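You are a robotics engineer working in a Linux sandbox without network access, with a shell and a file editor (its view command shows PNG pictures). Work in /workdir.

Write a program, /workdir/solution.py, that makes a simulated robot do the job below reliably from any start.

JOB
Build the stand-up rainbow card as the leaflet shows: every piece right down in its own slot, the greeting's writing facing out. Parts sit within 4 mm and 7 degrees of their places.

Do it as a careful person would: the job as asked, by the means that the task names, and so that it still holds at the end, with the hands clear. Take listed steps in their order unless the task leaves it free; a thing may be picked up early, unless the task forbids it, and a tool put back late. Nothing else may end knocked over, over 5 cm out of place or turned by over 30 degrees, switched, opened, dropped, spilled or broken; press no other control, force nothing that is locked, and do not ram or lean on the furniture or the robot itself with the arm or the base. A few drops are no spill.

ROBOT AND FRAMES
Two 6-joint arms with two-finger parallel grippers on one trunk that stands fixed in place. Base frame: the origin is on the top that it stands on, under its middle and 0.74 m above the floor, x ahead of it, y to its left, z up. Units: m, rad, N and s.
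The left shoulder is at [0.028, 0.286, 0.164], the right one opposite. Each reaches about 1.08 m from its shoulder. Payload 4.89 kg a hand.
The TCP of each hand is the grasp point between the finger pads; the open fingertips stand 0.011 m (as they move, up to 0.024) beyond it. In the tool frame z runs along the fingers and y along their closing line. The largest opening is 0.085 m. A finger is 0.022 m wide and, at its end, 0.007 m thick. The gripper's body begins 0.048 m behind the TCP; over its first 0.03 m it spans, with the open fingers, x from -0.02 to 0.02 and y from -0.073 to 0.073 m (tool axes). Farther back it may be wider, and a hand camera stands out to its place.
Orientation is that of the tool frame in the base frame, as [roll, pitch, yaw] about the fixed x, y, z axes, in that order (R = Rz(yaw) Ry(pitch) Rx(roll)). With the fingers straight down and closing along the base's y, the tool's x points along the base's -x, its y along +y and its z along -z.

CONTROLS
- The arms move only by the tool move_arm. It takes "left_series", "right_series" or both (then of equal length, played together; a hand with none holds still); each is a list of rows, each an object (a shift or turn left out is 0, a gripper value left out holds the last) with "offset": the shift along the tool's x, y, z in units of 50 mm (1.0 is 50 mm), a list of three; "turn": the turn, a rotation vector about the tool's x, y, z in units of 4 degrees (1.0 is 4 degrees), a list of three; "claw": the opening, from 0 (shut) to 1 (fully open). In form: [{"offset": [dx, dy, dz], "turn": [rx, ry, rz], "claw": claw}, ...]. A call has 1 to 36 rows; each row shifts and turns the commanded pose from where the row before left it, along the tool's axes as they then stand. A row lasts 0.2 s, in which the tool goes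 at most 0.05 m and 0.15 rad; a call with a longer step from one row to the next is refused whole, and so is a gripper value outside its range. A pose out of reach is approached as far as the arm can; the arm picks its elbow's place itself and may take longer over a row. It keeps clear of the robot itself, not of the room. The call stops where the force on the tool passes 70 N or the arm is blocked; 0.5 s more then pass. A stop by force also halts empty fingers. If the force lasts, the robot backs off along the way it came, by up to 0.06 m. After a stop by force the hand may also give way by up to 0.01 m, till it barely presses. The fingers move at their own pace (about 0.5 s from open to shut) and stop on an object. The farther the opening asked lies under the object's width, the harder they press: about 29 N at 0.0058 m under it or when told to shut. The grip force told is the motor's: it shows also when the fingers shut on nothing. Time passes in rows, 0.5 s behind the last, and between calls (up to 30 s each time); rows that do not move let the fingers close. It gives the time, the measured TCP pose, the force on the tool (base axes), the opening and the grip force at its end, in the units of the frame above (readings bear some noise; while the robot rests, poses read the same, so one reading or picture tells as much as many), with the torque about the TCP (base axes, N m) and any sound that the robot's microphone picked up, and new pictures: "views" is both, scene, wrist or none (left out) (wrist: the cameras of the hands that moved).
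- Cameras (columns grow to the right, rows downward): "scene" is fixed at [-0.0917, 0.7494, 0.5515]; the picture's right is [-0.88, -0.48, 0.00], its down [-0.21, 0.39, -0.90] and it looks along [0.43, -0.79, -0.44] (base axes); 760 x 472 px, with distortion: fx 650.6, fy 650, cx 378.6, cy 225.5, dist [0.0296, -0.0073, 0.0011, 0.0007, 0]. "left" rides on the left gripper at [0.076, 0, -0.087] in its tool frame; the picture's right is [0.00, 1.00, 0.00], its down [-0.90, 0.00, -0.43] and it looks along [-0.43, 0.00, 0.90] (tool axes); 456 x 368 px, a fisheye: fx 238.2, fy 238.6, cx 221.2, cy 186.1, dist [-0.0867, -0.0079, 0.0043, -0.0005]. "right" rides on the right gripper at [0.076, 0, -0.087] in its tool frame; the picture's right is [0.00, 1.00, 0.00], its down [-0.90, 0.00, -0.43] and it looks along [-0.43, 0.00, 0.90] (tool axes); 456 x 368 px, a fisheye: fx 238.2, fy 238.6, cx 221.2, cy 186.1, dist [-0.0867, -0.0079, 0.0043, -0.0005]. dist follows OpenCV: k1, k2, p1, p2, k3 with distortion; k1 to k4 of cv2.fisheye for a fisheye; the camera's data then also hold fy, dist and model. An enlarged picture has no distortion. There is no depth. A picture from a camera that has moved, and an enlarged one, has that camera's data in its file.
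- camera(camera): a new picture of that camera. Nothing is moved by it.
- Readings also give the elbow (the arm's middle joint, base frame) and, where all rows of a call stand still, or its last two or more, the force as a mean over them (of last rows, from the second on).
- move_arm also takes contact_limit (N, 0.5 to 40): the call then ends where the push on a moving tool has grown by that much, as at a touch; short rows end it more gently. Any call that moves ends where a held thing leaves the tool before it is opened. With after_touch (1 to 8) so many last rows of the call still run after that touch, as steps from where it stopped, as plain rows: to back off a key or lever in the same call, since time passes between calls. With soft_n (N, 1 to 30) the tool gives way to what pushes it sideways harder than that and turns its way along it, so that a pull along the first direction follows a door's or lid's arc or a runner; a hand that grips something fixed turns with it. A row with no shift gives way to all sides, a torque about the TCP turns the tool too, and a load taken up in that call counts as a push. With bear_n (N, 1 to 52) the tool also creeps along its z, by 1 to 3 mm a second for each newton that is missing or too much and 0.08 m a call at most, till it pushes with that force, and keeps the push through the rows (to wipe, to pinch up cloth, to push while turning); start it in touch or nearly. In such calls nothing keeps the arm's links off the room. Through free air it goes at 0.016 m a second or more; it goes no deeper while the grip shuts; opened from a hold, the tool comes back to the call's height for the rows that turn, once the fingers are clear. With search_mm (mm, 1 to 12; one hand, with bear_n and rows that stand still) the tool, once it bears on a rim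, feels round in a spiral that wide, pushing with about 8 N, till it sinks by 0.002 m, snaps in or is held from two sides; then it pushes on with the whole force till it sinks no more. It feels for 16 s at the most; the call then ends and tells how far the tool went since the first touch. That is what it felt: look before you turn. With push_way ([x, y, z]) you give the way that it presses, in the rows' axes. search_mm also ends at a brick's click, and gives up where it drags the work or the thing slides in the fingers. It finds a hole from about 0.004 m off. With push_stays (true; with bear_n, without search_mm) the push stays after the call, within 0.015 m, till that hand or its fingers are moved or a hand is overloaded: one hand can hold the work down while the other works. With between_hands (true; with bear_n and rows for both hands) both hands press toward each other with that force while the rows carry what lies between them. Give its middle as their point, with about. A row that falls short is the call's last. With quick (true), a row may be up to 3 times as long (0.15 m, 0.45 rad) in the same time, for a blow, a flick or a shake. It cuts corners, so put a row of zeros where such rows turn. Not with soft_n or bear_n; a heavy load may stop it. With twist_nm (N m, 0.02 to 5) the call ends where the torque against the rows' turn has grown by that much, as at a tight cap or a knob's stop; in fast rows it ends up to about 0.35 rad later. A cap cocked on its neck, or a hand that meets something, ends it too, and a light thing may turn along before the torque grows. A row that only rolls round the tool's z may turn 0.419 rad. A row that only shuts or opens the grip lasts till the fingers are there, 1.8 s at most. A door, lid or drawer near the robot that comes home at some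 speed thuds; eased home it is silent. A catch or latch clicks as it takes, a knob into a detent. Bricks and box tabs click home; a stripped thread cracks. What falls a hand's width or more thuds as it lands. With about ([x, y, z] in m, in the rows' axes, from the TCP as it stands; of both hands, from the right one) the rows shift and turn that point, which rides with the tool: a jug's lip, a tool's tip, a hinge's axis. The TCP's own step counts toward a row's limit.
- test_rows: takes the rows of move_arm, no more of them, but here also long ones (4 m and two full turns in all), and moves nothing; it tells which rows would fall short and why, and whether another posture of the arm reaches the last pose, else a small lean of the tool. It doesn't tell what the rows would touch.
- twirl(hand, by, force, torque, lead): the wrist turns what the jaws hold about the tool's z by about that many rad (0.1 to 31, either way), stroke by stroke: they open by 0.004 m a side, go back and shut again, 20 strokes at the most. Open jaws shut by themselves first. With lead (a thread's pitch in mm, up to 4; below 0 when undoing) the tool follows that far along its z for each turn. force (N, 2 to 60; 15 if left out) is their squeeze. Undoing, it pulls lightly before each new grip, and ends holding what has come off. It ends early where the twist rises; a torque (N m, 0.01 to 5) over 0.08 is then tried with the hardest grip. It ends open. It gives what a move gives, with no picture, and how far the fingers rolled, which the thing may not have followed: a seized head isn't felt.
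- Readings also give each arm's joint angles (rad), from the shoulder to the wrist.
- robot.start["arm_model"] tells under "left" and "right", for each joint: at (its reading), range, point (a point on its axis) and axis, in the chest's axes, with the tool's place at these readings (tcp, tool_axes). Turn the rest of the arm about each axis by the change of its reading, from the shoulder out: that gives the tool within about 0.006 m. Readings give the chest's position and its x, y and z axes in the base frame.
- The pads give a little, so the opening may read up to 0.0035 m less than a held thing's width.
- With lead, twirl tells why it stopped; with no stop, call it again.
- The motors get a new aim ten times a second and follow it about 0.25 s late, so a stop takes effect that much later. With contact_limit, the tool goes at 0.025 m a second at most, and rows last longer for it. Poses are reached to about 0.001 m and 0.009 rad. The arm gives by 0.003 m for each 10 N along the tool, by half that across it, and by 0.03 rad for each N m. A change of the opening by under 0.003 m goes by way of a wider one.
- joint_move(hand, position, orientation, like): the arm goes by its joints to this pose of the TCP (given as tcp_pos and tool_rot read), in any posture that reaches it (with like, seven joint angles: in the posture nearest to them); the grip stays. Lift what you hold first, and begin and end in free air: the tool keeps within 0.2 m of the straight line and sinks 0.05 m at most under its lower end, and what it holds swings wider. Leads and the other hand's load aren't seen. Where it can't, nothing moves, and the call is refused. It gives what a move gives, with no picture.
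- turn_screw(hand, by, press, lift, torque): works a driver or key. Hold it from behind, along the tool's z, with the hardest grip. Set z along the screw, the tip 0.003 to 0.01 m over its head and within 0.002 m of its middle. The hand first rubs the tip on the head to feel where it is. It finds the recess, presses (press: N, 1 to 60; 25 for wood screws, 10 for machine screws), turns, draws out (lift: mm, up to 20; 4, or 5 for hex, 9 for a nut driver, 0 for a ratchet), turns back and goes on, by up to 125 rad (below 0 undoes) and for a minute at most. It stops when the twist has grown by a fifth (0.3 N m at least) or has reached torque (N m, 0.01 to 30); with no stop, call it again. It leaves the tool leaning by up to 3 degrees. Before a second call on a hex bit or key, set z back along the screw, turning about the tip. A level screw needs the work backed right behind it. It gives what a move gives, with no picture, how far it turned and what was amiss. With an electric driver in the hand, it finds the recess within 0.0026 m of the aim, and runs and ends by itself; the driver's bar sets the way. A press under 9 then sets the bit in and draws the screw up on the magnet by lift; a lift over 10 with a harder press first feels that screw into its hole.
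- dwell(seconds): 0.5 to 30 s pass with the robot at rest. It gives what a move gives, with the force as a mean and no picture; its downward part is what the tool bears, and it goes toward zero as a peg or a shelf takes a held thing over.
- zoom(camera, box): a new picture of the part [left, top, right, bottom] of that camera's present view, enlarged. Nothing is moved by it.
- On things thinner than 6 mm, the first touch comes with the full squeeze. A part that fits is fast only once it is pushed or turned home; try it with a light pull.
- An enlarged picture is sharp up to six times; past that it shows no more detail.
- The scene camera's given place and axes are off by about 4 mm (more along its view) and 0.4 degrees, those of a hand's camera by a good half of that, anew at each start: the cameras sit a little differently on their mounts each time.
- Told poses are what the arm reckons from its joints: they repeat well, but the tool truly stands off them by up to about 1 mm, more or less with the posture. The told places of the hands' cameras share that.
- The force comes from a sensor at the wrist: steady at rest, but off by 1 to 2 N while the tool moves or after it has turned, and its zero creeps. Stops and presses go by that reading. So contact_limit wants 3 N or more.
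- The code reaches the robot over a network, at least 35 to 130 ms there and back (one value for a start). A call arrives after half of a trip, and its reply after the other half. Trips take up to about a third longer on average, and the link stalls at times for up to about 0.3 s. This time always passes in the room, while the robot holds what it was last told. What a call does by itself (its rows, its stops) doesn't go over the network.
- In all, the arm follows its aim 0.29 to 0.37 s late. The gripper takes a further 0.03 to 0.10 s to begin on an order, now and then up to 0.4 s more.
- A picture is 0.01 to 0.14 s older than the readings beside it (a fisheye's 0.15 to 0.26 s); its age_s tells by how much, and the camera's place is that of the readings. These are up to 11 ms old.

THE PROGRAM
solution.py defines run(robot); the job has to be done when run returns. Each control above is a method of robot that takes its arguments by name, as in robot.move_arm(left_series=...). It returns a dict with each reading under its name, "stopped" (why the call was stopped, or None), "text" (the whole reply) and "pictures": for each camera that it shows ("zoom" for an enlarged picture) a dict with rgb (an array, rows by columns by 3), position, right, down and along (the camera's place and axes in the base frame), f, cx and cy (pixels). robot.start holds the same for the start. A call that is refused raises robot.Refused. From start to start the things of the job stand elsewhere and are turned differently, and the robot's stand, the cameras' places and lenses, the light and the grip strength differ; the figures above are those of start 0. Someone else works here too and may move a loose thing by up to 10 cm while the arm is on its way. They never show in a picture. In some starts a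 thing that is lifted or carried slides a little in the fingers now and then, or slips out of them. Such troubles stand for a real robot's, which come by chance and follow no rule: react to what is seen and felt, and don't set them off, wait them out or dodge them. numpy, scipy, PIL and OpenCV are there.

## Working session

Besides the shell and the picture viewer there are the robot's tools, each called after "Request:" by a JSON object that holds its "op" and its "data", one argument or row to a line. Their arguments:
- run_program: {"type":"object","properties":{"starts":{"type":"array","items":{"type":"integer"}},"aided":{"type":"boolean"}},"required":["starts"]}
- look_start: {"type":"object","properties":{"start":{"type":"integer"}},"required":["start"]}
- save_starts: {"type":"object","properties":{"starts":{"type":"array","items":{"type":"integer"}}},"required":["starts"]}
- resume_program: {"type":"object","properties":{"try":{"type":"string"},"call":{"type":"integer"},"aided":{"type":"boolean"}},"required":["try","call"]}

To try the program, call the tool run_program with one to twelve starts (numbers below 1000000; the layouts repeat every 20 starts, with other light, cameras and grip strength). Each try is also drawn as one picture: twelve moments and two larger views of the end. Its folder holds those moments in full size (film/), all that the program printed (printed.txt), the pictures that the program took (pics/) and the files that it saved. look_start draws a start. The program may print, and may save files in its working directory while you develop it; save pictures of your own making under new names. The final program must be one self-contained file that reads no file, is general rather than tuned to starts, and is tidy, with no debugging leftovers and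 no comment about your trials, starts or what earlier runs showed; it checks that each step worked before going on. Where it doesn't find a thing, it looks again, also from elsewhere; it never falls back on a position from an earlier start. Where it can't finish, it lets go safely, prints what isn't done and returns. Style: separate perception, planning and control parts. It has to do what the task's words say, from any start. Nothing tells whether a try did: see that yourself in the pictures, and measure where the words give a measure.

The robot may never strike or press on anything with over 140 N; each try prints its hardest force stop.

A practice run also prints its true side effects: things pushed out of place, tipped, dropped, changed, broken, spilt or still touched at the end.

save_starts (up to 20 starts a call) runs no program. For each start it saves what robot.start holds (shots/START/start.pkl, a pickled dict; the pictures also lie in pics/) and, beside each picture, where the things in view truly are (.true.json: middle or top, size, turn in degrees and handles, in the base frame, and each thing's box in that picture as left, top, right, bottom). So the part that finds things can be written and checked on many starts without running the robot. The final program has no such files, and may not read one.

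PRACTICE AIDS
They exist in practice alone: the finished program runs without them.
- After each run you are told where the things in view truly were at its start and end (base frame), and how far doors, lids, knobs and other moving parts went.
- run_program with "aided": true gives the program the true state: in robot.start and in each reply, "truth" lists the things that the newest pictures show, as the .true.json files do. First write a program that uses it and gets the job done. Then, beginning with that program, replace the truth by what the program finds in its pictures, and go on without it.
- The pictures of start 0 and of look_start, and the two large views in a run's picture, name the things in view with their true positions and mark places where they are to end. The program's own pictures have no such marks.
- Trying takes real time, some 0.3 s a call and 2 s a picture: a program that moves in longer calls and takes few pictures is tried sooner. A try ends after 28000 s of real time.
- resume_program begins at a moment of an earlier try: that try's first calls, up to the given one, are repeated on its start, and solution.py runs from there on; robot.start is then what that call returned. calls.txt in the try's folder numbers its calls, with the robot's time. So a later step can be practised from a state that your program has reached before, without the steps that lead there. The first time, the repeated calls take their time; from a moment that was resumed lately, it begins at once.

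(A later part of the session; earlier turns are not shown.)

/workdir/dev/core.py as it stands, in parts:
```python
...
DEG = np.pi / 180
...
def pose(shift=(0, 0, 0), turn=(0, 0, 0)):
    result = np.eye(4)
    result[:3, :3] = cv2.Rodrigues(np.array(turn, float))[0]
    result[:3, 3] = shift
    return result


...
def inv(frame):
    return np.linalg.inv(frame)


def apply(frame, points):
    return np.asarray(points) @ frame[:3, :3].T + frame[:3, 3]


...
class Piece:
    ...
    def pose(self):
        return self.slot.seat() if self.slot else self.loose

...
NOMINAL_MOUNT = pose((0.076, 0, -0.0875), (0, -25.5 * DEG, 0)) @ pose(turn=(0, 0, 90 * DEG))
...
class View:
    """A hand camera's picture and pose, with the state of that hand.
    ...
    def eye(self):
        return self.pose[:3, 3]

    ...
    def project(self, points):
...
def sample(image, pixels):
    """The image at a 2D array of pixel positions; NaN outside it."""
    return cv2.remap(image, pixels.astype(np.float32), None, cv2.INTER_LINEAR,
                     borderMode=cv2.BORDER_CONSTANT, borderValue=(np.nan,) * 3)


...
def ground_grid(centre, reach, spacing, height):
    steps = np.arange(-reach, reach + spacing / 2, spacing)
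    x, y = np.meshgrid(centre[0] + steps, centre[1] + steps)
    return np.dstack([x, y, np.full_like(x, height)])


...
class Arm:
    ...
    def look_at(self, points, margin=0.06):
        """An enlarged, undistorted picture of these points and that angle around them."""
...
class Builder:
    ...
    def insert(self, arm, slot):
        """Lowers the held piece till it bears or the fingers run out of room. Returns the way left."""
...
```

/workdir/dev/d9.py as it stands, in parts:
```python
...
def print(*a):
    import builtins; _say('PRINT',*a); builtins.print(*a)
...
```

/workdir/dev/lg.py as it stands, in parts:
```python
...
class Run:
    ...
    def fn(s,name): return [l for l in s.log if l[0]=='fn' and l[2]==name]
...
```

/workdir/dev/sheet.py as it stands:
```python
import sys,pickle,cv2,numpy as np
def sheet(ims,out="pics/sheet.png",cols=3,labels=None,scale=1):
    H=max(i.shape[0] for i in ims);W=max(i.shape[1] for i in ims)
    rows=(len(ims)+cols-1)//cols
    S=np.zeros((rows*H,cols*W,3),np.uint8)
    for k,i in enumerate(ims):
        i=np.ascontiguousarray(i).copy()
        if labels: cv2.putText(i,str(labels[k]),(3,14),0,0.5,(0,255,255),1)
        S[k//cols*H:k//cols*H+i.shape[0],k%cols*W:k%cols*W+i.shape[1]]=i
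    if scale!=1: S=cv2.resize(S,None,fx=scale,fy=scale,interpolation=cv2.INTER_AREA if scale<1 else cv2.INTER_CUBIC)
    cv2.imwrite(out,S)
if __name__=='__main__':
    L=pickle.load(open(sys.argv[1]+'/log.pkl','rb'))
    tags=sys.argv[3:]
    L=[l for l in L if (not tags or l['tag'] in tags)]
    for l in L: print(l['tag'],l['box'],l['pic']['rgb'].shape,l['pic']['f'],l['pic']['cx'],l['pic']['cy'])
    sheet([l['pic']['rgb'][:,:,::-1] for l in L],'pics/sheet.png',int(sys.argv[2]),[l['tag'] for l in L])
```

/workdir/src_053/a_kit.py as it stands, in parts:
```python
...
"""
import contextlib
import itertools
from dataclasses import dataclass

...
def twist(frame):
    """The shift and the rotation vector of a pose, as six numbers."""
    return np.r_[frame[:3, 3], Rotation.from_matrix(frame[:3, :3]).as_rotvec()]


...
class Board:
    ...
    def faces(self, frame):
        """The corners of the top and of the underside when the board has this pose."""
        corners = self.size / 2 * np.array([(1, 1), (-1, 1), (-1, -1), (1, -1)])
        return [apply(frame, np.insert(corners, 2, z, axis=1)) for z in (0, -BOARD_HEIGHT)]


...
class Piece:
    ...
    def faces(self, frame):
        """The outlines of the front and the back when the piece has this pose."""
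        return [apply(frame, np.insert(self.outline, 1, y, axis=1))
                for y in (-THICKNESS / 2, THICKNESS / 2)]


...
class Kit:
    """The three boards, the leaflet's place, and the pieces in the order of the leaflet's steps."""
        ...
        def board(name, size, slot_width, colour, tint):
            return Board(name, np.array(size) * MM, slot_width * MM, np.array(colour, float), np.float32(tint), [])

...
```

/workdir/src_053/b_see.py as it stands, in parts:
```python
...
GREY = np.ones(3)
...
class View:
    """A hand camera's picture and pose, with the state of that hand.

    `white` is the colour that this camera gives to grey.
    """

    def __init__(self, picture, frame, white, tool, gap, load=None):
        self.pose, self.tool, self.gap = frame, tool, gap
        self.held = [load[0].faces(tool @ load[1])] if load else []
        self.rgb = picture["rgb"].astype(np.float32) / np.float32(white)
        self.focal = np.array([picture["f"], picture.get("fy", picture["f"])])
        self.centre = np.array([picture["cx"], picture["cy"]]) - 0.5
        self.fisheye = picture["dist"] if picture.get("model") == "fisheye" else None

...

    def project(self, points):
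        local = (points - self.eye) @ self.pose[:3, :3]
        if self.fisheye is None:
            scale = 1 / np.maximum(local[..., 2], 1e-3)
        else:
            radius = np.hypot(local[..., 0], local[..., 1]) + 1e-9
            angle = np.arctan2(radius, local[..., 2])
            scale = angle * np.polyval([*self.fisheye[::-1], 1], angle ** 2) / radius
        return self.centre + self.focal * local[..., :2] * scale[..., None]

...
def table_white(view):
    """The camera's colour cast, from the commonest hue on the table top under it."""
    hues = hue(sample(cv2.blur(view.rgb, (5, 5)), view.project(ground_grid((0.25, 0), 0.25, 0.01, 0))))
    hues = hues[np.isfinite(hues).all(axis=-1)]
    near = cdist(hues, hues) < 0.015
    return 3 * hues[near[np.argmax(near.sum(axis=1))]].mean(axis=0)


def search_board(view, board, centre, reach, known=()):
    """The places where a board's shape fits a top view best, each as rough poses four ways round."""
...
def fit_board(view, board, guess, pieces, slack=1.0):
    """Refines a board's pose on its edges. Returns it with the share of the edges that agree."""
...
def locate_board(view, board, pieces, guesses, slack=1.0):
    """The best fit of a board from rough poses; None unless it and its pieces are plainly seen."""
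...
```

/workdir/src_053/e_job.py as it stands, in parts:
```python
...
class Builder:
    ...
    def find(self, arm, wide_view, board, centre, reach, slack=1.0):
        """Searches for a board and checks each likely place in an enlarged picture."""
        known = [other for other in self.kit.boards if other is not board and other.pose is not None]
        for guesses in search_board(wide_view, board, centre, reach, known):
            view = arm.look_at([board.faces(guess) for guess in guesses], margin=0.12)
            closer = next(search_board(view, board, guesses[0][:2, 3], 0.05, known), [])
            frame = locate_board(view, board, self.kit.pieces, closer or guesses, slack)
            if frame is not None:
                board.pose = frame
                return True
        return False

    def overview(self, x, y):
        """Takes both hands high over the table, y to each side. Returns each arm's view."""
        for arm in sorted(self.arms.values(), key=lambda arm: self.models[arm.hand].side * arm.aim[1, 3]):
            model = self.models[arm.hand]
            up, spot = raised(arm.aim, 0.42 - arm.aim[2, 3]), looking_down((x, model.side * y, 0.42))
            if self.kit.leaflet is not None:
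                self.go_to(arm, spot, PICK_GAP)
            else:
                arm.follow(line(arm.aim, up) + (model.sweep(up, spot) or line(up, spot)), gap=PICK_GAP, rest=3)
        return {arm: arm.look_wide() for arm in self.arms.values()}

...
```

```bash
cd /workdir && cat runs/053_start48367/calls.txt | cut -c1-110; python3 - <<'E'
import cv2,glob,numpy as np
f=sorted(glob.glob('runs/053_start48367/pics/*.png'));print(f)
f=[x for x in f if '000_' not in x]
im=[cv2.resize(cv2.imread(x),(330,266),interpolation=cv2.INTER_AREA) for x in f]
im+=[0*im[0]]*(-len(im)%4)
cv2.imwrite('dev/m.png',np.vstack([np.hstack(im[i:i+4]) for i in range(0,len(im),4)]))
E
```

```text
1 3.3 s move_arm
2 6.9 s move_arm
3 7.0 s camera
4 7.1 s camera
5 7.4 s zoom
6 8.8 s zoom
7 12.4 s move_arm
8 14.6 s move_arm
9 14.7 s camera
10 14.8 s camera
11 18.2 s move_arm
12 21.2 s move_arm
13 21.3 s camera
14 21.4 s camera
15 21.7 s zoom
16 22.7 s zoom
['runs/053_start48367/pics/000_left.png', 'runs/053_start48367/pics/000_right.png', 'runs/053_start48367/pics/000_scene.png', 'runs/053_start48367/pics/004_left.png', 'runs/053_start48367/pics/005_right.png', 'runs/053_start48367/pics/006_zoom.png', 'runs/053_start48367/pics/007_zoom.png', 'runs/053_start48367/pics/011_left.png', 'runs/053_start48367/pics/012_right.png', 'runs/053_start48367/pics/016_left.png', 'runs/053_start48367/pics/017_right.png', 'runs/053_start48367/pics/018_zoom.png', 'runs/053_start48367/pics/019_zoom.png']
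```

View /workdir/dev/m.png

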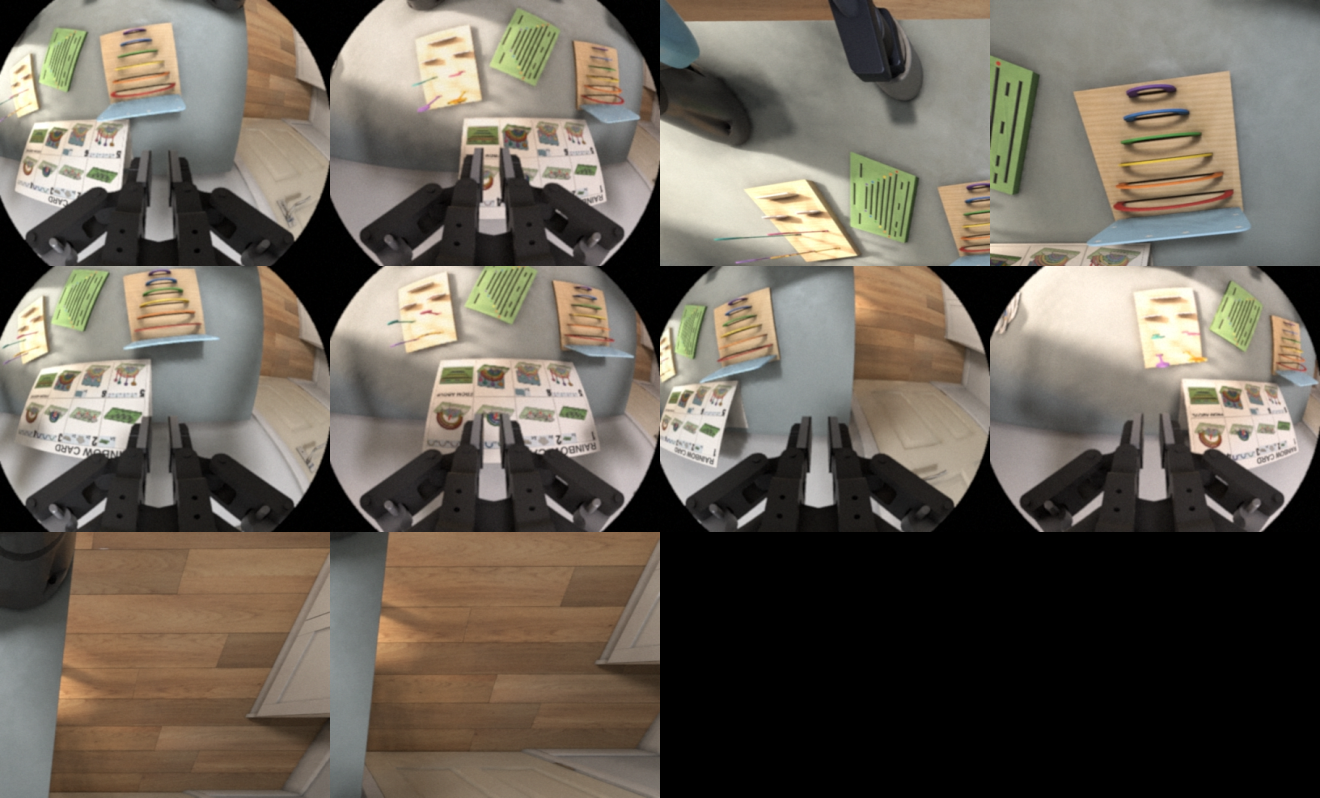

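```bash
cd /workdir; python3 - <<'E'
import sys;sys.path.insert(0,'dev')
from lg import *
def load(f):
    p=json.load(open(f[:-4]+'.json'));p['rgb']=cv2.imread(f)[:,:,::-1];F=np.eye(4);F[:3]=np.c_[p['right'],p['down'],p['along'],p['position']];return View(p,F,np.ones(3),F@inv(NOMINAL_MOUNT),.03)
rack=pose((.346,-.345,.019),(0,0,-82*DEG))
for n in ('004_left','005_right','006_zoom','012_right','017_right'):
    v=load(f'runs/053_start48367/pics/{n}.png')
    P=apply(rack,np.array([[(x,y,0) for x,y in ((-.07,-.1),(.07,-.1),(0,0),(-.07,.05),(.07,.11),(-.11,0),(.11,0),(0,-.14),(0,.14))]]))
    print(n,sample(cv2.blur(v.rgb,(3,3)),v.project(P))[0].round().tolist(),v.rgb.mean().round(),np.bincount(v.rgb[...,0].astype(int).ravel())[244:])
E
ls shots | wc -l; ls shots/0 shots/0/pics; grep -n "tint\|likeness" src/*.py
```

```text
004_left [[254.0, 254.0, 246.0], [255.0, 254.0, 239.0], [255.0, 253.0, 239.0], [254.0, 254.0, 221.0], [251.0, 242.0, 196.0], [138.0, 131.0, 113.0], [249.0, 241.0, 226.0], [248.0, 244.0, 227.0], [185.0, 180.0, 165.0]] 120.0 [ 524  571  568  558  537  448  390  285  258  268  322 1525]
005_right [[246.0, 240.0, 223.0], [244.0, 237.0, 218.0], [245.0, 237.0, 215.0], [245.0, 236.0, 204.0], [230.0, 205.0, 164.0], [161.0, 153.0, 138.0], [228.0, 214.0, 199.0], [231.0, 218.0, 202.0], [181.0, 169.0, 155.0]] 116.0 [1075 1111  960  648  384  186   70   31    8    2    1    1]
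006_zoom [[255.0, 255.0, 216.0], [255.0, 255.0, 212.0], [254.0, 254.0, 210.0], [255.0, 249.0, 195.0], [253.0, 217.0, 161.0], [117.0, 115.0, 103.0], [222.0, 217.0, 198.0], [224.0, 219.0, 200.0], [166.0, 162.0, 149.0]] 135.0 [  61   60   85   60   86  112  154  284  475  833 1140 5205]
012_right [[253.0, 246.0, 228.0], [251.0, 244.0, 222.0], [221.0, 152.0, 150.0], [250.0, 241.0, 208.0], [239.0, 212.0, 166.0], [150.0, 140.0, 127.0], [129.0, 145.0, 131.0], [236.0, 224.0, 208.0], [185.0, 172.0, 157.0]] 116.0 [102 111 140 211 303 464 593 785 822 716 529 697]
017_right [[255.0, 255.0, 244.0], [254.0, 255.0, 239.0], [255.0, 255.0, 235.0], [254.0, 254.0, 222.0], [251.0, 233.0, 187.0], [188.0, 177.0, 164.0], [245.0, 231.0, 213.0], [237.0, 221.0, 205.0], [203.0, 189.0, 173.0]] 128.0 [ 848  905 1021 1073 1234 1337 1403 1451 1622 1786 1965 7159]
20
shots/0:
pics
start.pkl

shots/0/pics:
000_left.json
000_left.png
000_left.true.json
000_right.json
000_right.png
000_right.true.json
000_scene.json
000_scene.png
000_scene.true.json
src/a_kit.py:90:    tint: np.ndarray
src/a_kit.py:218:        def board(name, size, slot_width, colour, tint):
src/a_kit.py:219:            return Board(name, np.array(size) * MM, slot_width * MM, np.array(colour, float), np.float32(tint), [])
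src/b_see.py:106:def likeness(rgb, colour):
src/b_see.py:133:    top_view = np.nan_to_num(likeness(seen, board.colour), nan=0.2).astype(np.float32)
src/b_see.py:275:    frame, visible, agree = fit_edges(view, edges, guess, spans, view.rgb @ board.tint, masked, prior, 0.85)
src/b_see.py:363:                             view.rgb @ board.tint, behind_pieces(view, board, guess, pieces))
```

Request:
{"op": "save_starts", "data": {
  "starts": [700,701,702,703,704,705,706,707,708,709,710,711,712,713,714,715,716,717,718,48367]
}}

```text
shots/700: start.pkl, pics/000_scene.true.json, pics/000_right.true.json, pics/000_left.true.json
shots/701: start.pkl, pics/000_scene.true.json, pics/000_right.true.json, pics/000_left.true.json
shots/702: start.pkl, pics/000_scene.true.json, pics/000_right.true.json, pics/000_left.true.json
shots/703: start.pkl, pics/000_scene.true.json, pics/000_right.true.json, pics/000_left.true.json
shots/704: start.pkl, pics/000_scene.true.json, pics/000_right.true.json, pics/000_left.true.json
shots/705: start.pkl, pics/000_scene.true.json, pics/000_right.true.json, pics/000_left.true.json
shots/706: start.pkl, pics/000_scene.true.json, pics/000_right.true.json, pics/000_left.true.json
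shots/707: start.pkl, pics/000_scene.true.json, pics/000_right.true.json, pics/000_left.true.json
shots/708: start.pkl, pics/000_scene.true.json, pics/000_right.true.json, pics/000_left.true.json
shots/709: start.pkl, pics/000_scene.true.json, pics/000_right.true.json, pics/000_left.true.json
shots/710: start.pkl, pics/000_scene.true.json, pics/000_right.true.json, pics/000_left.true.json
shots/711: start.pkl, pics/000_scene.true.json, pics/000_right.true.json, pics/000_left.true.json
shots/712: start.pkl, pics/000_scene.true.json, pics/000_right.true.json, pics/000_left.true.json
shots/713: start.pkl, pics/000_scene.true.json, pics/000_right.true.json, pics/000_left.true.json
shots/714: start.pkl, pics/000_scene.true.json, pics/000_right.true.json, pics/000_left.true.json
shots/715: start.pkl, pics/000_scene.true.json, pics/000_right.true.json, pics/000_left.true.json
shots/716: start.pkl, pics/000_scene.true.json, pics/000_right.true.json, pics/000_left.true.json
shots/717: start.pkl, pics/000_scene.true.json, pics/000_right.true.json, pics/000_left.true.json
shots/718: start.pkl, pics/000_scene.true.json, pics/000_right.true.json, pics/000_left.true.json
shots/48367: start.pkl, pics/000_scene.true.json, pics/000_right.true.json, pics/000_left.true.json
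```

```bash
cd /workdir && cat > dev/t_gl.py <<'E'
from lg import *
def load(f):
    p=json.load(open(f[:-4]+'.json'));p['rgb']=cv2.imread(f)[:,:,::-1];F=np.eye(4);F[:3]=np.c_[p['right'],p['down'],p['along'],p['position']];return View(p,F,np.ones(3),F@inv(NOMINAL_MOUNT),.03)
if __name__=='__main__':
  T={}
  for f in glob.glob('shots/*/pics/*.true.json'):
    j=json.load(open(f));j=j if isinstance(j,list) else j.get('things',j)
    for t in j:
        if 'rack' in t['name'] or 'card base' in t['name']: T.setdefault(int(f.split('/')[1])%20,{})[t['name']]=t['middle']
  o=[]
  for d in glob.glob('shots/*')+list({x.split('start')[1]:x for x in sorted(glob.glob('runs/0*'))[::-1]}.values()):
    n=int(d.split('/')[1].split('start')[-1])
    for name,m in T[n%20].items():
        g=[]
        for c in ('left','right'):
            if not os.path.exists(f'{d}/pics/000_{c}.png'): continue
            v=load(f'{d}/pics/000_{c}.png');s=np.median(sample(v.rgb,v.project(ground_grid(m,.06,.01,.019))),axis=-1);s=s[np.isfinite(s)]
            if len(s)>20: g.append(np.percentile(s,80))
        if g: o.append((int(max(g)),n,name.split()[0]))
  o=sorted(set(o))[::-1];print(len({x[1] for x in o}),o[:16]);print([x for x in o if x[2]=='slotted'][:8])
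E
python3 dev/t_gl.py
```

```text
Traceback (most recent call last):
  File "/workdir/dev/t_gl.py", line 9, in <module>
    if 'rack' in t['name'] or 'card base' in t['name']: T.setdefault(int(f.split('/')[1])%20,{})[t['name']]=t['middle']
                                                                                                            ~^^^^^^^^^^
KeyError: 'middle'
```

Request:
{"op": "save_starts", "data": {
  "starts": [720,721,722,723,724,725,726,727,728,729,730,731,732,733,734,735,736,737,738,739]
}}

```text
shots/720: start.pkl, pics/000_scene.true.json, pics/000_right.true.json, pics/000_left.true.json
shots/721: start.pkl, pics/000_scene.true.json, pics/000_right.true.json, pics/000_left.true.json
shots/722: start.pkl, pics/000_scene.true.json, pics/000_right.true.json, pics/000_left.true.json
shots/723: start.pkl, pics/000_scene.true.json, pics/000_right.true.json, pics/000_left.true.json
shots/724: start.pkl, pics/000_scene.true.json, pics/000_right.true.json, pics/000_left.true.json
shots/725: start.pkl, pics/000_scene.true.json, pics/000_right.true.json, pics/000_left.true.json
shots/726: start.pkl, pics/000_scene.true.json, pics/000_right.true.json, pics/000_left.true.json
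shots/727: start.pkl, pics/000_scene.true.json, pics/000_right.true.json, pics/000_left.true.json
shots/728: start.pkl, pics/000_scene.true.json, pics/000_right.true.json, pics/000_left.true.json
shots/729: start.pkl, pics/000_scene.true.json, pics/000_right.true.json, pics/000_left.true.json
shots/730: start.pkl, pics/000_scene.true.json, pics/000_right.true.json, pics/000_left.true.json
shots/731: start.pkl, pics/000_scene.true.json, pics/000_right.true.json, pics/000_left.true.json
shots/732: start.pkl, pics/000_scene.true.json, pics/000_right.true.json, pics/000_left.true.json
shots/733: start.pkl, pics/000_scene.true.json, pics/000_right.true.json, pics/000_left.true.json
shots/734: start.pkl, pics/000_scene.true.json, pics/000_right.true.json, pics/000_left.true.json
shots/735: start.pkl, pics/000_scene.true.json, pics/000_right.true.json, pics/000_left.true.json
shots/736: start.pkl, pics/000_scene.true.json, pics/000_right.true.json, pics/000_left.true.json
shots/737: start.pkl, pics/000_scene.true.json, pics/000_right.true.json, pics/000_left.true.json
shots/738: start.pkl, pics/000_scene.true.json, pics/000_right.true.json, pics/000_left.true.json
shots/739: start.pkl, pics/000_scene.true.json, pics/000_right.true.json, pics/000_left.true.json
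```

Request:
{"op": "save_starts", "data": {
  "starts": [740,741,742,743,744,745,746,747,748,749,750,751,752,753,754,755,756,757,758,759]
}}

```text
shots/740: start.pkl, pics/000_scene.true.json, pics/000_right.true.json, pics/000_left.true.json
shots/741: start.pkl, pics/000_scene.true.json, pics/000_right.true.json, pics/000_left.true.json
shots/742: start.pkl, pics/000_scene.true.json, pics/000_right.true.json, pics/000_left.true.json
shots/743: start.pkl, pics/000_scene.true.json, pics/000_right.true.json, pics/000_left.true.json
shots/744: start.pkl, pics/000_scene.true.json, pics/000_right.true.json, pics/000_left.true.json
shots/745: start.pkl, pics/000_scene.true.json, pics/000_right.true.json, pics/000_left.true.json
shots/746: start.pkl, pics/000_scene.true.json, pics/000_right.true.json, pics/000_left.true.json
shots/747: start.pkl, pics/000_scene.true.json, pics/000_right.true.json, pics/000_left.true.json
shots/748: start.pkl, pics/000_scene.true.json, pics/000_right.true.json, pics/000_left.true.json
shots/749: start.pkl, pics/000_scene.true.json, pics/000_right.true.json, pics/000_left.true.json
shots/750: start.pkl, pics/000_scene.true.json, pics/000_right.true.json, pics/000_left.true.json
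shots/751: start.pkl, pics/000_scene.true.json, pics/000_right.true.json, pics/000_left.true.json
shots/752: start.pkl, pics/000_scene.true.json, pics/000_right.true.json, pics/000_left.true.json
shots/753: start.pkl, pics/000_scene.true.json, pics/000_right.true.json, pics/000_left.true.json
shots/754: start.pkl, pics/000_scene.true.json, pics/000_right.true.json, pics/000_left.true.json
shots/755: start.pkl, pics/000_scene.true.json, pics/000_right.true.json, pics/000_left.true.json
shots/756: start.pkl, pics/000_scene.true.json, pics/000_right.true.json, pics/000_left.true.json
shots/757: start.pkl, pics/000_scene.true.json, pics/000_right.true.json, pics/000_left.true.json
shots/758: start.pkl, pics/000_scene.true.json, pics/000_right.true.json, pics/000_left.true.json
shots/759: start.pkl, pics/000_scene.true.json, pics/000_right.true.json, pics/000_left.true.json
```

Request:
{"op": "save_starts", "data": {
  "starts": [760,761,762,763,764,765,766,767,768,769,770,771,772,773,774,775,776,777,778,779]
}}

```text
shots/760: start.pkl, pics/000_scene.true.json, pics/000_right.true.json, pics/000_left.true.json
shots/761: start.pkl, pics/000_scene.true.json, pics/000_right.true.json, pics/000_left.true.json
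shots/762: start.pkl, pics/000_scene.true.json, pics/000_right.true.json, pics/000_left.true.json
shots/763: start.pkl, pics/000_scene.true.json, pics/000_right.true.json, pics/000_left.true.json
shots/764: start.pkl, pics/000_scene.true.json, pics/000_right.true.json, pics/000_left.true.json
shots/765: start.pkl, pics/000_scene.true.json, pics/000_right.true.json, pics/000_left.true.json
shots/766: start.pkl, pics/000_scene.true.json, pics/000_right.true.json, pics/000_left.true.json
shots/767: start.pkl, pics/000_scene.true.json, pics/000_right.true.json, pics/000_left.true.json
shots/768: start.pkl, pics/000_scene.true.json, pics/000_right.true.json, pics/000_left.true.json
shots/769: start.pkl, pics/000_scene.true.json, pics/000_right.true.json, pics/000_left.true.json
shots/770: start.pkl, pics/000_scene.true.json, pics/000_right.true.json, pics/000_left.true.json
shots/771: start.pkl, pics/000_scene.true.json, pics/000_right.true.json, pics/000_left.true.json
shots/772: start.pkl, pics/000_scene.true.json, pics/000_right.true.json, pics/000_left.true.json
shots/773: start.pkl, pics/000_scene.true.json, pics/000_right.true.json, pics/000_left.true.json
shots/774: start.pkl, pics/000_scene.true.json, pics/000_right.true.json, pics/000_left.true.json
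shots/775: start.pkl, pics/000_scene.true.json, pics/000_right.true.json, pics/000_left.true.json
shots/776: start.pkl, pics/000_scene.true.json, pics/000_right.true.json, pics/000_left.true.json
shots/777: start.pkl, pics/000_scene.true.json, pics/000_right.true.json, pics/000_left.true.json
shots/778: start.pkl, pics/000_scene.true.json, pics/000_right.true.json, pics/000_left.true.json
shots/779: start.pkl, pics/000_scene.true.json, pics/000_right.true.json, pics/000_left.true.json
```

Request:
{"op": "save_starts", "data": {
  "starts": [780,781,782,783,784,785,786,787,788,789,790,791,792,793,794,795,796,797,798,799]
}}

```text
shots/780: start.pkl, pics/000_scene.true.json, pics/000_right.true.json, pics/000_left.true.json
shots/781: start.pkl, pics/000_scene.true.json, pics/000_right.true.json, pics/000_left.true.json
shots/782: start.pkl, pics/000_scene.true.json, pics/000_right.true.json, pics/000_left.true.json
shots/783: start.pkl, pics/000_scene.true.json, pics/000_right.true.json, pics/000_left.true.json
shots/784: start.pkl, pics/000_scene.true.json, pics/000_right.true.json, pics/000_left.true.json
shots/785: start.pkl, pics/000_scene.true.json, pics/000_right.true.json, pics/000_left.true.json
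shots/786: start.pkl, pics/000_scene.true.json, pics/000_right.true.json, pics/000_left.true.json
shots/787: start.pkl, pics/000_scene.true.json, pics/000_right.true.json, pics/000_left.true.json
shots/788: start.pkl, pics/000_scene.true.json, pics/000_right.true.json, pics/000_left.true.json
shots/789: start.pkl, pics/000_scene.true.json, pics/000_right.true.json, pics/000_left.true.json
shots/790: start.pkl, pics/000_scene.true.json, pics/000_right.true.json, pics/000_left.true.json
shots/791: start.pkl, pics/000_scene.true.json, pics/000_right.true.json, pics/000_left.true.json
shots/792: start.pkl, pics/000_scene.true.json, pics/000_right.true.json, pics/000_left.true.json
shots/793: start.pkl, pics/000_scene.true.json, pics/000_right.true.json, pics/000_left.true.json
shots/794: start.pkl, pics/000_scene.true.json, pics/000_right.true.json, pics/000_left.true.json
shots/795: start.pkl, pics/000_scene.true.json, pics/000_right.true.json, pics/000_left.true.json
shots/796: start.pkl, pics/000_scene.true.json, pics/000_right.true.json, pics/000_left.true.json
shots/797: start.pkl, pics/000_scene.true.json, pics/000_right.true.json, pics/000_left.true.json
shots/798: start.pkl, pics/000_scene.true.json, pics/000_right.true.json, pics/000_left.true.json
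shots/799: start.pkl, pics/000_scene.true.json, pics/000_right.true.json, pics/000_left.true.json
```

```bash
cd /workdir; python3 -c "
import json;j=json.load(open('shots/700/pics/000_scene.true.json'));print(str(j)[:400])"; sed -i "s/=t\['middle'\]/=next(v for k,v in t.items() if k.startswith(('middle','pos','cent')))/" dev/t_gl.py; python3 dev/t_gl.py
```

```text
{'time_s': 0.0, 'things': [{'name': 'slotted card base', 'centre': [0.238, -0.044, 0.01], 'size': [0.21, 0.145, 0.019], 'yaw': 6.0, 'tilt': 0, 'foot_top_z': [0.0, 0.019], 'box': [335, 247, 397, 336]}, {'name': 'greeting banner', 'centre': [0.262, -0.277, 0.024], 'size': [0.088, 0.003, 0.039], 'yaw': -84.0, 'tilt': 0, 'foot_top_z': [0.004, 0.043], 'box': [443, 284, 480, 288]}, {'name': 'paper cloud
186 [(220, 769, 'narrow'), (217, 55, 'narrow'), (216, 749, 'narrow'), (216, 735, 'narrow'), (216, 709, 'narrow'), (211, 795, 'narrow'), (210, 706, 'slotted'), (204, 30349, 'narrow'), (198, 48367, 'slotted'), (198, 10329, 'narrow'), (195, 761, 'slotted'), (193, 29, 'narrow'), (192, 209, 'narrow'), (189, 786, 'slotted'), (186, 215, 'narrow'), (185, 755, 'narrow')]
[(210, 706, 'slotted'), (198, 48367, 'slotted'), (195, 761, 'slotted'), (189, 786, 'slotted'), (185, 7, 'slotted'), (184, 735, 'slotted'), (181, 749, 'slotted'), (181, 19, 'slotted')]
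```

```bash
cd /workdir && sed -i "s/for c in ('left','right'):/for c in ('scene',):/" dev/t_gl.py; python3 dev/t_gl.py; cat > dev/t_gl2.py <<'E'
from t_gl import *
T={}
for f in glob.glob('shots/*/pics/*.true.json'):
    for t in json.load(open(f))['things']:
        if 'rack' in t['name'] or 'card base' in t['name']: T.setdefault(int(f.split('/')[1])%20,{})[t['name'].split()[0]]=pose(np.r_[t['centre'][:2],.019],(0,0,t['yaw']*DEG))
def wide(d):
    f=sorted(x for x in glob.glob(d+'/pics/*t.png') if '000_' not in x)[:2];return [load(x) for x in f]
if __name__=='__main__':
  o=[]
  for d in {x.split('start')[1]:x for x in sorted(glob.glob('runs/0*')) if x[5:8] in('018','020','022','023','024','029','031','032','034','048','053')}.values():
    n=int(d.split('start')[1]);V=wide(d)
    for name,F in T[n%20].items():
        g=[np.nanpercentile(np.r_[0,np.median(sample(v.rgb,v.project(ground_grid(F[:2,3],.06,.01,.019))),axis=-1).ravel()],70) for v in V]
        if g: o.append((int(max(g)),n,name))
  print(len(o)//3,sorted(o)[::-1][:14])
E
python3 dev/t_gl2.py
```

```text
219 [(237, 31350, 'slotted'), (235, 209, 'narrow'), (214, 37356, 'slotted'), (209, 50370, 'slotted'), (196, 55, 'narrow'), (189, 795, 'narrow'), (189, 769, 'narrow'), (184, 729, 'narrow'), (183, 25344, 'slotted'), (182, 30349, 'narrow'), (179, 36355, 'slotted'), (173, 723, 'slotted'), (171, 736, 'slotted'), (170, 10329, 'narrow'), (169, 7, 'slotted'), (167, 52373, 'slotted')]
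[(237, 31350, 'slotted'), (214, 37356, 'slotted'), (209, 50370, 'slotted'), (183, 25344, 'slotted'), (179, 36355, 'slotted'), (173, 723, 'slotted'), (171, 736, 'slotted'), (169, 7, 'slotted')]
33 [(202, 55, 'narrow'), (200, 209, 'narrow'), (197, 30349, 'narrow'), (194, 7, 'slotted'), (184, 54375, 'narrow'), (184, 37356, 'slotted'), (183, 29, 'narrow'), (183, 20, 'slotted'), (180, 38357, 'slotted'), (180, 8, 'slotted'), (175, 52373, 'slotted'), (175, 15334, 'slotted'), (175, 25, 'slotted'), (174, 203, 'slotted')]
```

```bash
cd /workdir && python3 - <<'E'
p='src/b_see.py';s=open(p).read()
s=s.replace('''    `white` is the colour that this camera gives to grey.
''','''    `white` is the colour that this camera gives to grey. `glare` is 1 where light washes the colours out.
''')
s=s.replace('''        self.focal = np.array([picture["f"]''','''        self.glare = np.clip((np.sort(picture["rgb"])[..., 1:2] - np.float32(205)) / 35, 0, 1)
        self.focal = np.array([picture["f"]''')
s=s.replace('''    def project(self, points):''','''    def recoloured(self, colour):
        """This view with its washed-out parts given that colour."""
        view = copy.copy(self)
        coloured = self.rgb.min(axis=-1, keepdims=True) * np.float32(colour / colour.min())
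        view.rgb, view.glare = self.rgb + self.glare * (coloured - self.rgb), 0
        return view

    def tinted(self, board):
        """A one-channel picture in which this board stands out."""
        return self.recoloured(board.colour).rgb @ board.tint

    def project(self, points):''')
s=s.replace("view.rgb @ board.tint","view.tinted(board)")
open(p,'w').write(s)
p='src/e_job.py';s=open(p).read()
old=s[s.index('        """Searches for a board and checks each likely'):s.index("    def overview(self")]
new='''        """Searches for a board, by its colour and then in any glare, and checks each likely place enlarged."""
        known = [other for other in self.kit.boards if other is not board and other.pose is not None]
        for colour in (GREY, board.colour):
            for guesses in search_board(wide_view.recoloured(colour), board, centre, reach, known):
                view = arm.look_at([board.faces(guess) for guess in guesses], margin=0.12)
                closer = next(search_board(view.recoloured(colour), board, guesses[0][:2, 3], 0.05, known), [])
                frame = locate_board(view, board, self.kit.pieces, closer or guesses, slack)
                if frame is not None:
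                    board.pose = frame
                    return True
        return False

'''
s=s.replace(old,new);open(p,'w').write(s)
p='src/a_kit.py';s=open(p).read();s=s.replace("import contextlib\n","import contextlib\nimport copy\n");open(p,'w').write(s)
E
head -22 src/a_kit.py; ./mk.sh; cat > dev/t_gl3.py <<'E'
from t_gl import *
import time
K=Kit();b=K.boards[2];K.base.pose=pose((.28,-.114,.019),(0,0,-23*DEG));K.boards[1].pose=pose((.341,.16,.019),(0,0,-83*DEG))
for n in ('004_left','005_right','006_zoom','012_right','017_right'):
    v=load(f'runs/053_start48367/pics/{n}.png');w=table_white(load('runs/053_start48367/pics/'+('005_right' if 'right' in n else '004_left')+'.png'));v.rgb/=np.float32(w)
    for col in (None,GREY,b.colour):
        for g in search_board(v if col is None else v.recoloured(col),b,(.3,-.25),.3,K.boards[:2]):
            F=locate_board(v,b,K.pieces,g,6)
            print(n,col,twist(g[0])[[0,1,5]]*(1e3,1e3,1/DEG),F is not None and (twist(F)[[0,1,5]]*(1e3,1e3,1/DEG),fit_board(v,b,F,K.pieces,6)[1]))
t=time.time();v=load('runs/053_start48367/pics/006_zoom.png');t1=time.time();v.tinted(b);print(t1-t,time.time()-t1,v.rgb.shape,v.tinted(b).dtype)
E
python3 dev/t_gl3.py
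```

```text
"""Builds the stand-up rainbow card: fourteen flat pieces go from two racks into a slotted base.

The file has five parts: the kit's shapes, perception, planning, control and the job itself.
Poses are 4x4 matrices; lengths are metres, or millimetres where they are multiplied by MM.
"""
import contextlib
import copy
import itertools
from dataclasses import dataclass

import cv2
import numpy as np
from scipy import ndimage
from scipy.optimize import least_squares
from scipy.spatial import cKDTree
from scipy.spatial.distance import cdist
from scipy.spatial.transform import Rotation

MM = 0.001
DEG = np.pi / 180
HANDS = ("left", "right")
OTHER = {"left": "right", "right": "left"}
004_left [200. 165. 120.] [ 379.  -353.5    8. ] False
004_left [200. 165. 120.] [ 276.5 -463.5   34. ] False
005_right [200. 165. 120.] [ 341.5 -346.    98. ] (array([ 342.02, -347.31,  -81.66]), np.float64(1.0))
005_right [200. 165. 120.] [ 249.  -358.5   98. ] False
006_zoom None [ 349.  -328.5   98. ] (array([ 345.08, -346.72,  -81.69]), np.float64(1.0))
006_zoom [1. 1. 1.] [ 349. -326.   98.] (array([ 345.08, -346.73,  -81.68]), np.float64(1.0))
006_zoom [200. 165. 120.] [ 344.  -328.5   98. ] (array([ 345.08, -346.73,  -81.69]), np.float64(1.0))
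006_zoom [200. 165. 120.] [ 254. -551.   48.] False
012_right [200. 165. 120.] [ 341.5 -346.    98. ] (array([ 340.5 , -348.21,  -81.54]), np.float64(1.0))
012_right [200. 165. 120.] [ 431.5 -331.   100. ] False
017_right [200. 165. 120.] [ 341.5 -346.    98. ] (array([ 341.51, -345.57,  -81.66]), np.float64(1.0))
017_right [200. 165. 120.] [ 246.5 -358.5   98. ] False
0.011480569839477539 0.010623455047607422 (456, 456, 3) float32
```

```bash
cd /workdir; cat > dev/t_reg2.py <<'E'
import os; os.environ['OMP_NUM_THREADS']=os.environ['OPENBLAS_NUM_THREADS']='1'
from lg import *
def one(d):
    r=Run(d[5:8]+':'+d.split('start')[1]);o=[]
    for l in r.fn('fit_board')[1::4]:
        v=r.view(l[3][0])
        if v.glare.mean()<1e-4 or l[5][1]<.6: continue
        K=Kit()
        for p,w in zip(K.pieces,l[3][3][1]): p.slot=w and getattr(p,w)
        for b,f in zip(K.boards,l[3][3][2]): b.pose=f
        b=[b for b in K.boards if b.name==l[3][1][1]][0]
        new=fit_board(v,b,l[3][2],K.pieces,*l[3][4:]);v.glare=0;old=fit_board(v,b,l[3][2],K.pieces,*l[3][4:])
        o.append((round(float(np.abs(np.array(b.faces(new[0]))-b.faces(old[0])).max()*1e3),2),round(float(new[1]-old[1]),2),d[6:],l[1]))
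    return o
if __name__=='__main__':
    from multiprocessing import Pool
    D=[d for d in sorted(glob.glob('runs/02[39]_*')+glob.glob('runs/031*')+glob.glob('runs/04*')) if os.path.exists(d+'/log.pkl')]
    o=sum(Pool(2).map(one,D,1),[]);print(len(o),sorted(o)[::-1][:6],sorted(o,key=lambda x:x[1])[:3])
E
python3 dev/t_reg2.py; tail -3 solution.py | cut -c1-80
```

```text
377 [(0.88, 0.0, '31_start55', 8), (0.64, 0.14, '31_start55', 357), (0.47, 0.0, '23_start55', 336), (0.35, 0.03, '31_start55', 382), (0.25, 0.0, '31_start55', 333), (0.22, 0.06, '23_start32', 382)] [(0.01, -0.02, '23_start32', 343), (0.01, -0.02, '46_start30349', 50), (0.01, -0.02, '47_start30349', 50)]
    finally:
        _say('real',round(_tm.time()-t0),{n:np.sum([(1,b,c) for a,b,c in _S.get(
        open('trace.txt','w').write('\n'.join(_TXT)+'\n'); _pk.dump(_LOG,open('l
```

Request:
{"op": "run_program", "data": {
  "starts": [48367,769,706,735]
}}

```text
start 48367: the program ran to its end; ended at 916 s after 501 calls; force stops 0; side effects: none; picture: runs/059_start48367/film.png
truly, at the start (base frame, m): slotted card base middle [0.28, -0.114, 0.01], turned -23.0 degrees; greeting banner middle [0.262, -0.357, 0.024], turned -82.0 degrees; paper cloud middle [0.307, -0.303, 0.03], turned -82.0 degrees; paper cloud middle [0.32, -0.396, 0.03], turned -82.0 degrees; purple rainbow arch middle [0.24, 0.147, 0.034], turned -83.0 degrees; blue rainbow arch middle [0.273, 0.151, 0.04], turned -83.0 degrees; green rainbow arch middle [0.307, 0.155, 0.046], turned -83.0 degrees; yellow rainbow arch middle [0.341, 0.16, 0.052], turned -83.0 degrees; orange rainbow arch middle [0.375, 0.164, 0.058], turned -83.0 degrees; red rainbow arch middle [0.408, 0.169, 0.064], turned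 -83.0 degrees; pink paper balloon middle [0.364, -0.3, 0.071], turned -82.0 degrees; teal paper balloon middle [0.375, -0.383, 0.083], turned -82.0 degrees; purple paper balloon middle [0.434, -0.372, 0.086], turned -82.0 degrees; paper sun middle [0.422, -0.293, 0.083], turned -82.0 degrees; sky panel middle [0.441, 0.173, 0.09], turned -83.0 degrees; rainbow card leaflet middle [0.607, -0.089, 0.133], turned -90.0 degrees
truly, at the end (base frame, m): slotted card base middle [0.279, -0.116, 0.01], turned -23.0 degrees; greeting banner middle [0.254, -0.174, 0.024], turned -23.0 degrees; paper cloud middle [0.196, -0.133, 0.03], turned -23.0 degrees; paper cloud middle [0.323, -0.188, 0.03], turned -23.0 degrees; purple rainbow arch middle [0.265, -0.148, 0.034], turned -23.0 degrees; blue rainbow arch middle [0.27, -0.136, 0.04], turned -23.0 degrees; green rainbow arch middle [0.275, -0.125, 0.046], turned -23.0 degrees; yellow rainbow arch middle [0.281, -0.112, 0.052], turned -23.0 degrees; orange rainbow arch middle [0.285, -0.101, 0.058], turned -23.0 degrees; red rainbow arch middle [0.291, -0.087, 0.064], turned -23.0 degrees; pink paper balloon middle [0.373, -0.106, 0.071], turned -23.0 degrees; teal paper balloon middle [0.342, -0.095, 0.083], turned -23.0 degrees; purple paper balloon middle [0.289, -0.07, 0.086], turned -23.0 degrees; paper sun middle [0.235, -0.046, 0.083], turned -23.0 degrees; sky panel middle [0.303, -0.061, 0.09], turned -23.0 degrees; narrow drying rack middle [0.347, -0.344, 0.01], turned -82.0 degrees
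The card is built.

start 769: the program ran to its end; ended at 745 s after 407 calls; force stops 0; side effects: none; picture: runs/059_start769/film.png
truly, at the start (base frame, m): slotted card base middle [0.372, -0.032, 0.01], turned 95.0 degrees; greeting banner middle [0.269, -0.258, 0.024], turned -86.0 degrees; paper cloud middle [0.319, -0.208, 0.03], turned -86.0 degrees; paper cloud middle [0.324, -0.302, 0.03], turned -86.0 degrees; purple rainbow arch middle [0.238, 0.217, 0.034], turned -82.0 degrees; blue rainbow arch middle [0.272, 0.222, 0.04], turned -82.0 degrees; green rainbow arch middle [0.306, 0.226, 0.046], turned -82.0 degrees; yellow rainbow arch middle [0.339, 0.231, 0.052], turned -82.0 degrees; orange rainbow arch middle [0.373, 0.236, 0.058], turned -82.0 degrees; red rainbow arch middle [0.407, 0.241, 0.064], turned -82.0 degrees; pink paper balloon middle [0.375, -0.21, 0.071], turned -86.0 degrees; teal paper balloon middle [0.379, -0.294, 0.083], turned -86.0 degrees; purple paper balloon middle [0.439, -0.288, 0.086], turned -86.0 degrees; paper sun middle [0.434, -0.208, 0.083], turned -86.0 degrees; sky panel middle [0.439, 0.246, 0.09], turned -82.0 degrees; rainbow card leaflet middle [0.607, -0.015, 0.133], turned -89.0 degrees
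truly, at the end (base frame, m): slotted card base middle [0.376, -0.031, 0.01], turned 93.0 degrees; greeting banner middle [0.439, -0.027, 0.024], turned 93.0 degrees; paper cloud middle [0.429, -0.097, 0.03], turned 93.0 degrees; paper cloud middle [0.421, 0.041, 0.03], turned 93.0 degrees; purple rainbow arch middle [0.411, -0.029, 0.034], turned 93.0 degrees; blue rainbow arch middle [0.398, -0.03, 0.04], turned 93.0 degrees; green rainbow arch middle [0.385, -0.03, 0.046], turned 93.0 degrees; yellow rainbow arch middle [0.372, -0.031, 0.052], turned 93.0 degrees; orange rainbow arch middle [0.36, -0.032, 0.058], turned 93.0 degrees; red rainbow arch middle [0.346, -0.033, 0.064], turned 93.0 degrees; pink paper balloon middle [0.326, 0.049, 0.071], turned 93.0 degrees; teal paper balloon middle [0.329, 0.016, 0.083], turned 93.0 degrees; purple paper balloon middle [0.331, -0.042, 0.086], turned 93.0 degrees; paper sun middle [0.335, -0.101, 0.083], turned 93.0 degrees; sky panel middle [0.315, -0.034, 0.09], turned 93.0 degrees; narrow drying rack middle [0.354, -0.253, 0.01], turned -87.0 degrees
The card is built.

start 706: the program ran to its end; ended at 539 s after 399 calls; force stops 0; side effects: none; picture: runs/059_start706/film.png
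truly, at the start (base frame, m): slotted card base middle [0.303, 0.061, 0.01], turned -34.0 degrees; greeting banner middle [0.256, -0.185, 0.024], turned -93.0 degrees; paper cloud middle [0.31, -0.141, 0.03], turned -93.0 degrees; paper cloud middle [0.305, -0.235, 0.03], turned -93.0 degrees; purple rainbow arch middle [0.245, 0.367, 0.034], turned -96.0 degrees; blue rainbow arch middle [0.279, 0.364, 0.04], turned -96.0 degrees; green rainbow arch middle [0.313, 0.36, 0.046], turned -96.0 degrees; yellow rainbow arch middle [0.347, 0.357, 0.052], turned -96.0 degrees; orange rainbow arch middle [0.38, 0.353, 0.058], turned -96.0 degrees; red rainbow arch middle [0.414, 0.35, 0.064], turned -96.0 degrees; pink paper balloon middle [0.366, -0.148, 0.071], turned -93.0 degrees; teal paper balloon middle [0.361, -0.232, 0.083], turned -93.0 degrees; purple paper balloon middle [0.421, -0.232, 0.086], turned -93.0 degrees; paper sun middle [0.425, -0.153, 0.083], turned -93.0 degrees; sky panel middle [0.447, 0.347, 0.09], turned -96.0 degrees; rainbow card leaflet middle [0.601, 0.049, 0.133], turned -93.0 degrees
truly, at the end (base frame, m): slotted card base middle [0.303, 0.061, 0.01], turned -34.0 degrees; greeting banner middle [0.268, 0.008, 0.024], turned -34.0 degrees; paper cloud middle [0.219, 0.058, 0.03], turned -34.0 degrees; paper cloud middle [0.334, -0.018, 0.03], turned -34.0 degrees; purple rainbow arch middle [0.284, 0.032, 0.034], turned -34.0 degrees; blue rainbow arch middle [0.291, 0.042, 0.04], turned -34.0 degrees; green rainbow arch middle [0.313, 0.36, 0.046], turned -96.0 degrees; yellow rainbow arch middle [0.347, 0.357, 0.052], turned -96.0 degrees; orange rainbow arch middle [0.38, 0.353, 0.058], turned -96.0 degrees; red rainbow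 arch middle [0.414, 0.35, 0.064], turned -96.0 degrees; pink paper balloon middle [0.366, -0.148, 0.071], turned -92.0 degrees; teal paper balloon middle [0.361, -0.232, 0.083], turned -92.0 degrees; purple paper balloon middle [0.423, -0.232, 0.086], turned -92.0 degrees; paper sun middle [0.425, -0.153, 0.083], turned -92.0 degrees; sky panel middle [0.447, 0.347, 0.09], turned -96.0 degrees; wide drying rack middle [0.347, 0.357, 0.01], turned -96.0 degrees
The green arch: it slipped out of the fingers.
The green arch: it has fallen and is not seen.
The green arch: it has fallen and is not seen.
The green arch: it has fallen and is not seen.
The green arch: it has fallen and is not seen.
The green arch: it has fallen and is not seen.
The green arch: it has fallen and is not seen.
Stopped: the green arch could not be put in. Not done: green arch, yellow arch, orange arch, red arch, sun, purple balloon, teal balloon, pink balloon, sky panel.

start 735: the program ran to its end; ended at 678 s after 416 calls; force stops 0; side effects: none; picture: runs/059_start735/film.png
truly, at the start (base frame, m): slotted card base middle [0.148, 0.212, 0.01], turned -136.0 degrees; greeting banner middle [0.255, -0.045, 0.024], turned -90.0 degrees; paper cloud middle [0.307, 0.002, 0.03], turned -90.0 degrees; paper cloud middle [0.307, -0.092, 0.03], turned -90.0 degrees; purple rainbow arch middle [0.238, 0.46, 0.034], turned -90.0 degrees; blue rainbow arch middle [0.272, 0.46, 0.04], turned -90.0 degrees; green rainbow arch middle [0.306, 0.46, 0.046], turned -90.0 degrees; yellow rainbow arch middle [0.34, 0.46, 0.052], turned -90.0 degrees; orange rainbow arch middle [0.374, 0.46, 0.058], turned -90.0 degrees; red rainbow arch middle [0.408, 0.46, 0.064], turned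 -90.0 degrees; pink paper balloon middle [0.364, -0.003, 0.071], turned -90.0 degrees; teal paper balloon middle [0.363, -0.087, 0.083], turned -90.0 degrees; purple paper balloon middle [0.422, -0.085, 0.086], turned -90.0 degrees; paper sun middle [0.422, -0.005, 0.083], turned -90.0 degrees; sky panel middle [0.441, 0.46, 0.09], turned -90.0 degrees; narrow drying rack middle [0.34, -0.045, 0.01], turned -90.0 degrees
truly, at the end (base frame, m): slotted card base middle [0.145, 0.215, 0.01], turned -134.0 degrees; greeting banner middle [0.1, 0.259, 0.024], turned -134.0 degrees; paper cloud middle [0.158, 0.299, 0.03], turned -134.0 degrees; paper cloud middle [0.061, 0.2, 0.03], turned -134.0 degrees; purple rainbow arch middle [0.12, 0.24, 0.034], turned -134.0 degrees; blue rainbow arch middle [0.129, 0.231, 0.04], turned -134.0 degrees; green rainbow arch middle [0.138, 0.222, 0.046], turned -134.0 degrees; yellow rainbow arch middle [0.148, 0.213, 0.052], turned -134.0 degrees; orange rainbow arch middle [0.158, 0.203, 0.058], turned -134.0 degrees; red rainbow arch middle [0.167, 0.194, 0.064], turned -134.0 degrees; pink paper balloon middle [0.119, 0.125, 0.071], turned -134.0 degrees; teal paper balloon middle [0.142, 0.148, 0.083], turned -134.0 degrees; purple paper balloon middle [0.183, 0.19, 0.086], turned -134.0 degrees; paper sun middle [0.224, 0.233, 0.083], turned -134.0 degrees; sky panel middle [0.188, 0.173, 0.09], turned -134.0 degrees; rainbow card leaflet middle [0.584, 0.191, 0.133], turned -88.0 degrees
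The orange arch: the hand does not get over it.
The card is built.
```

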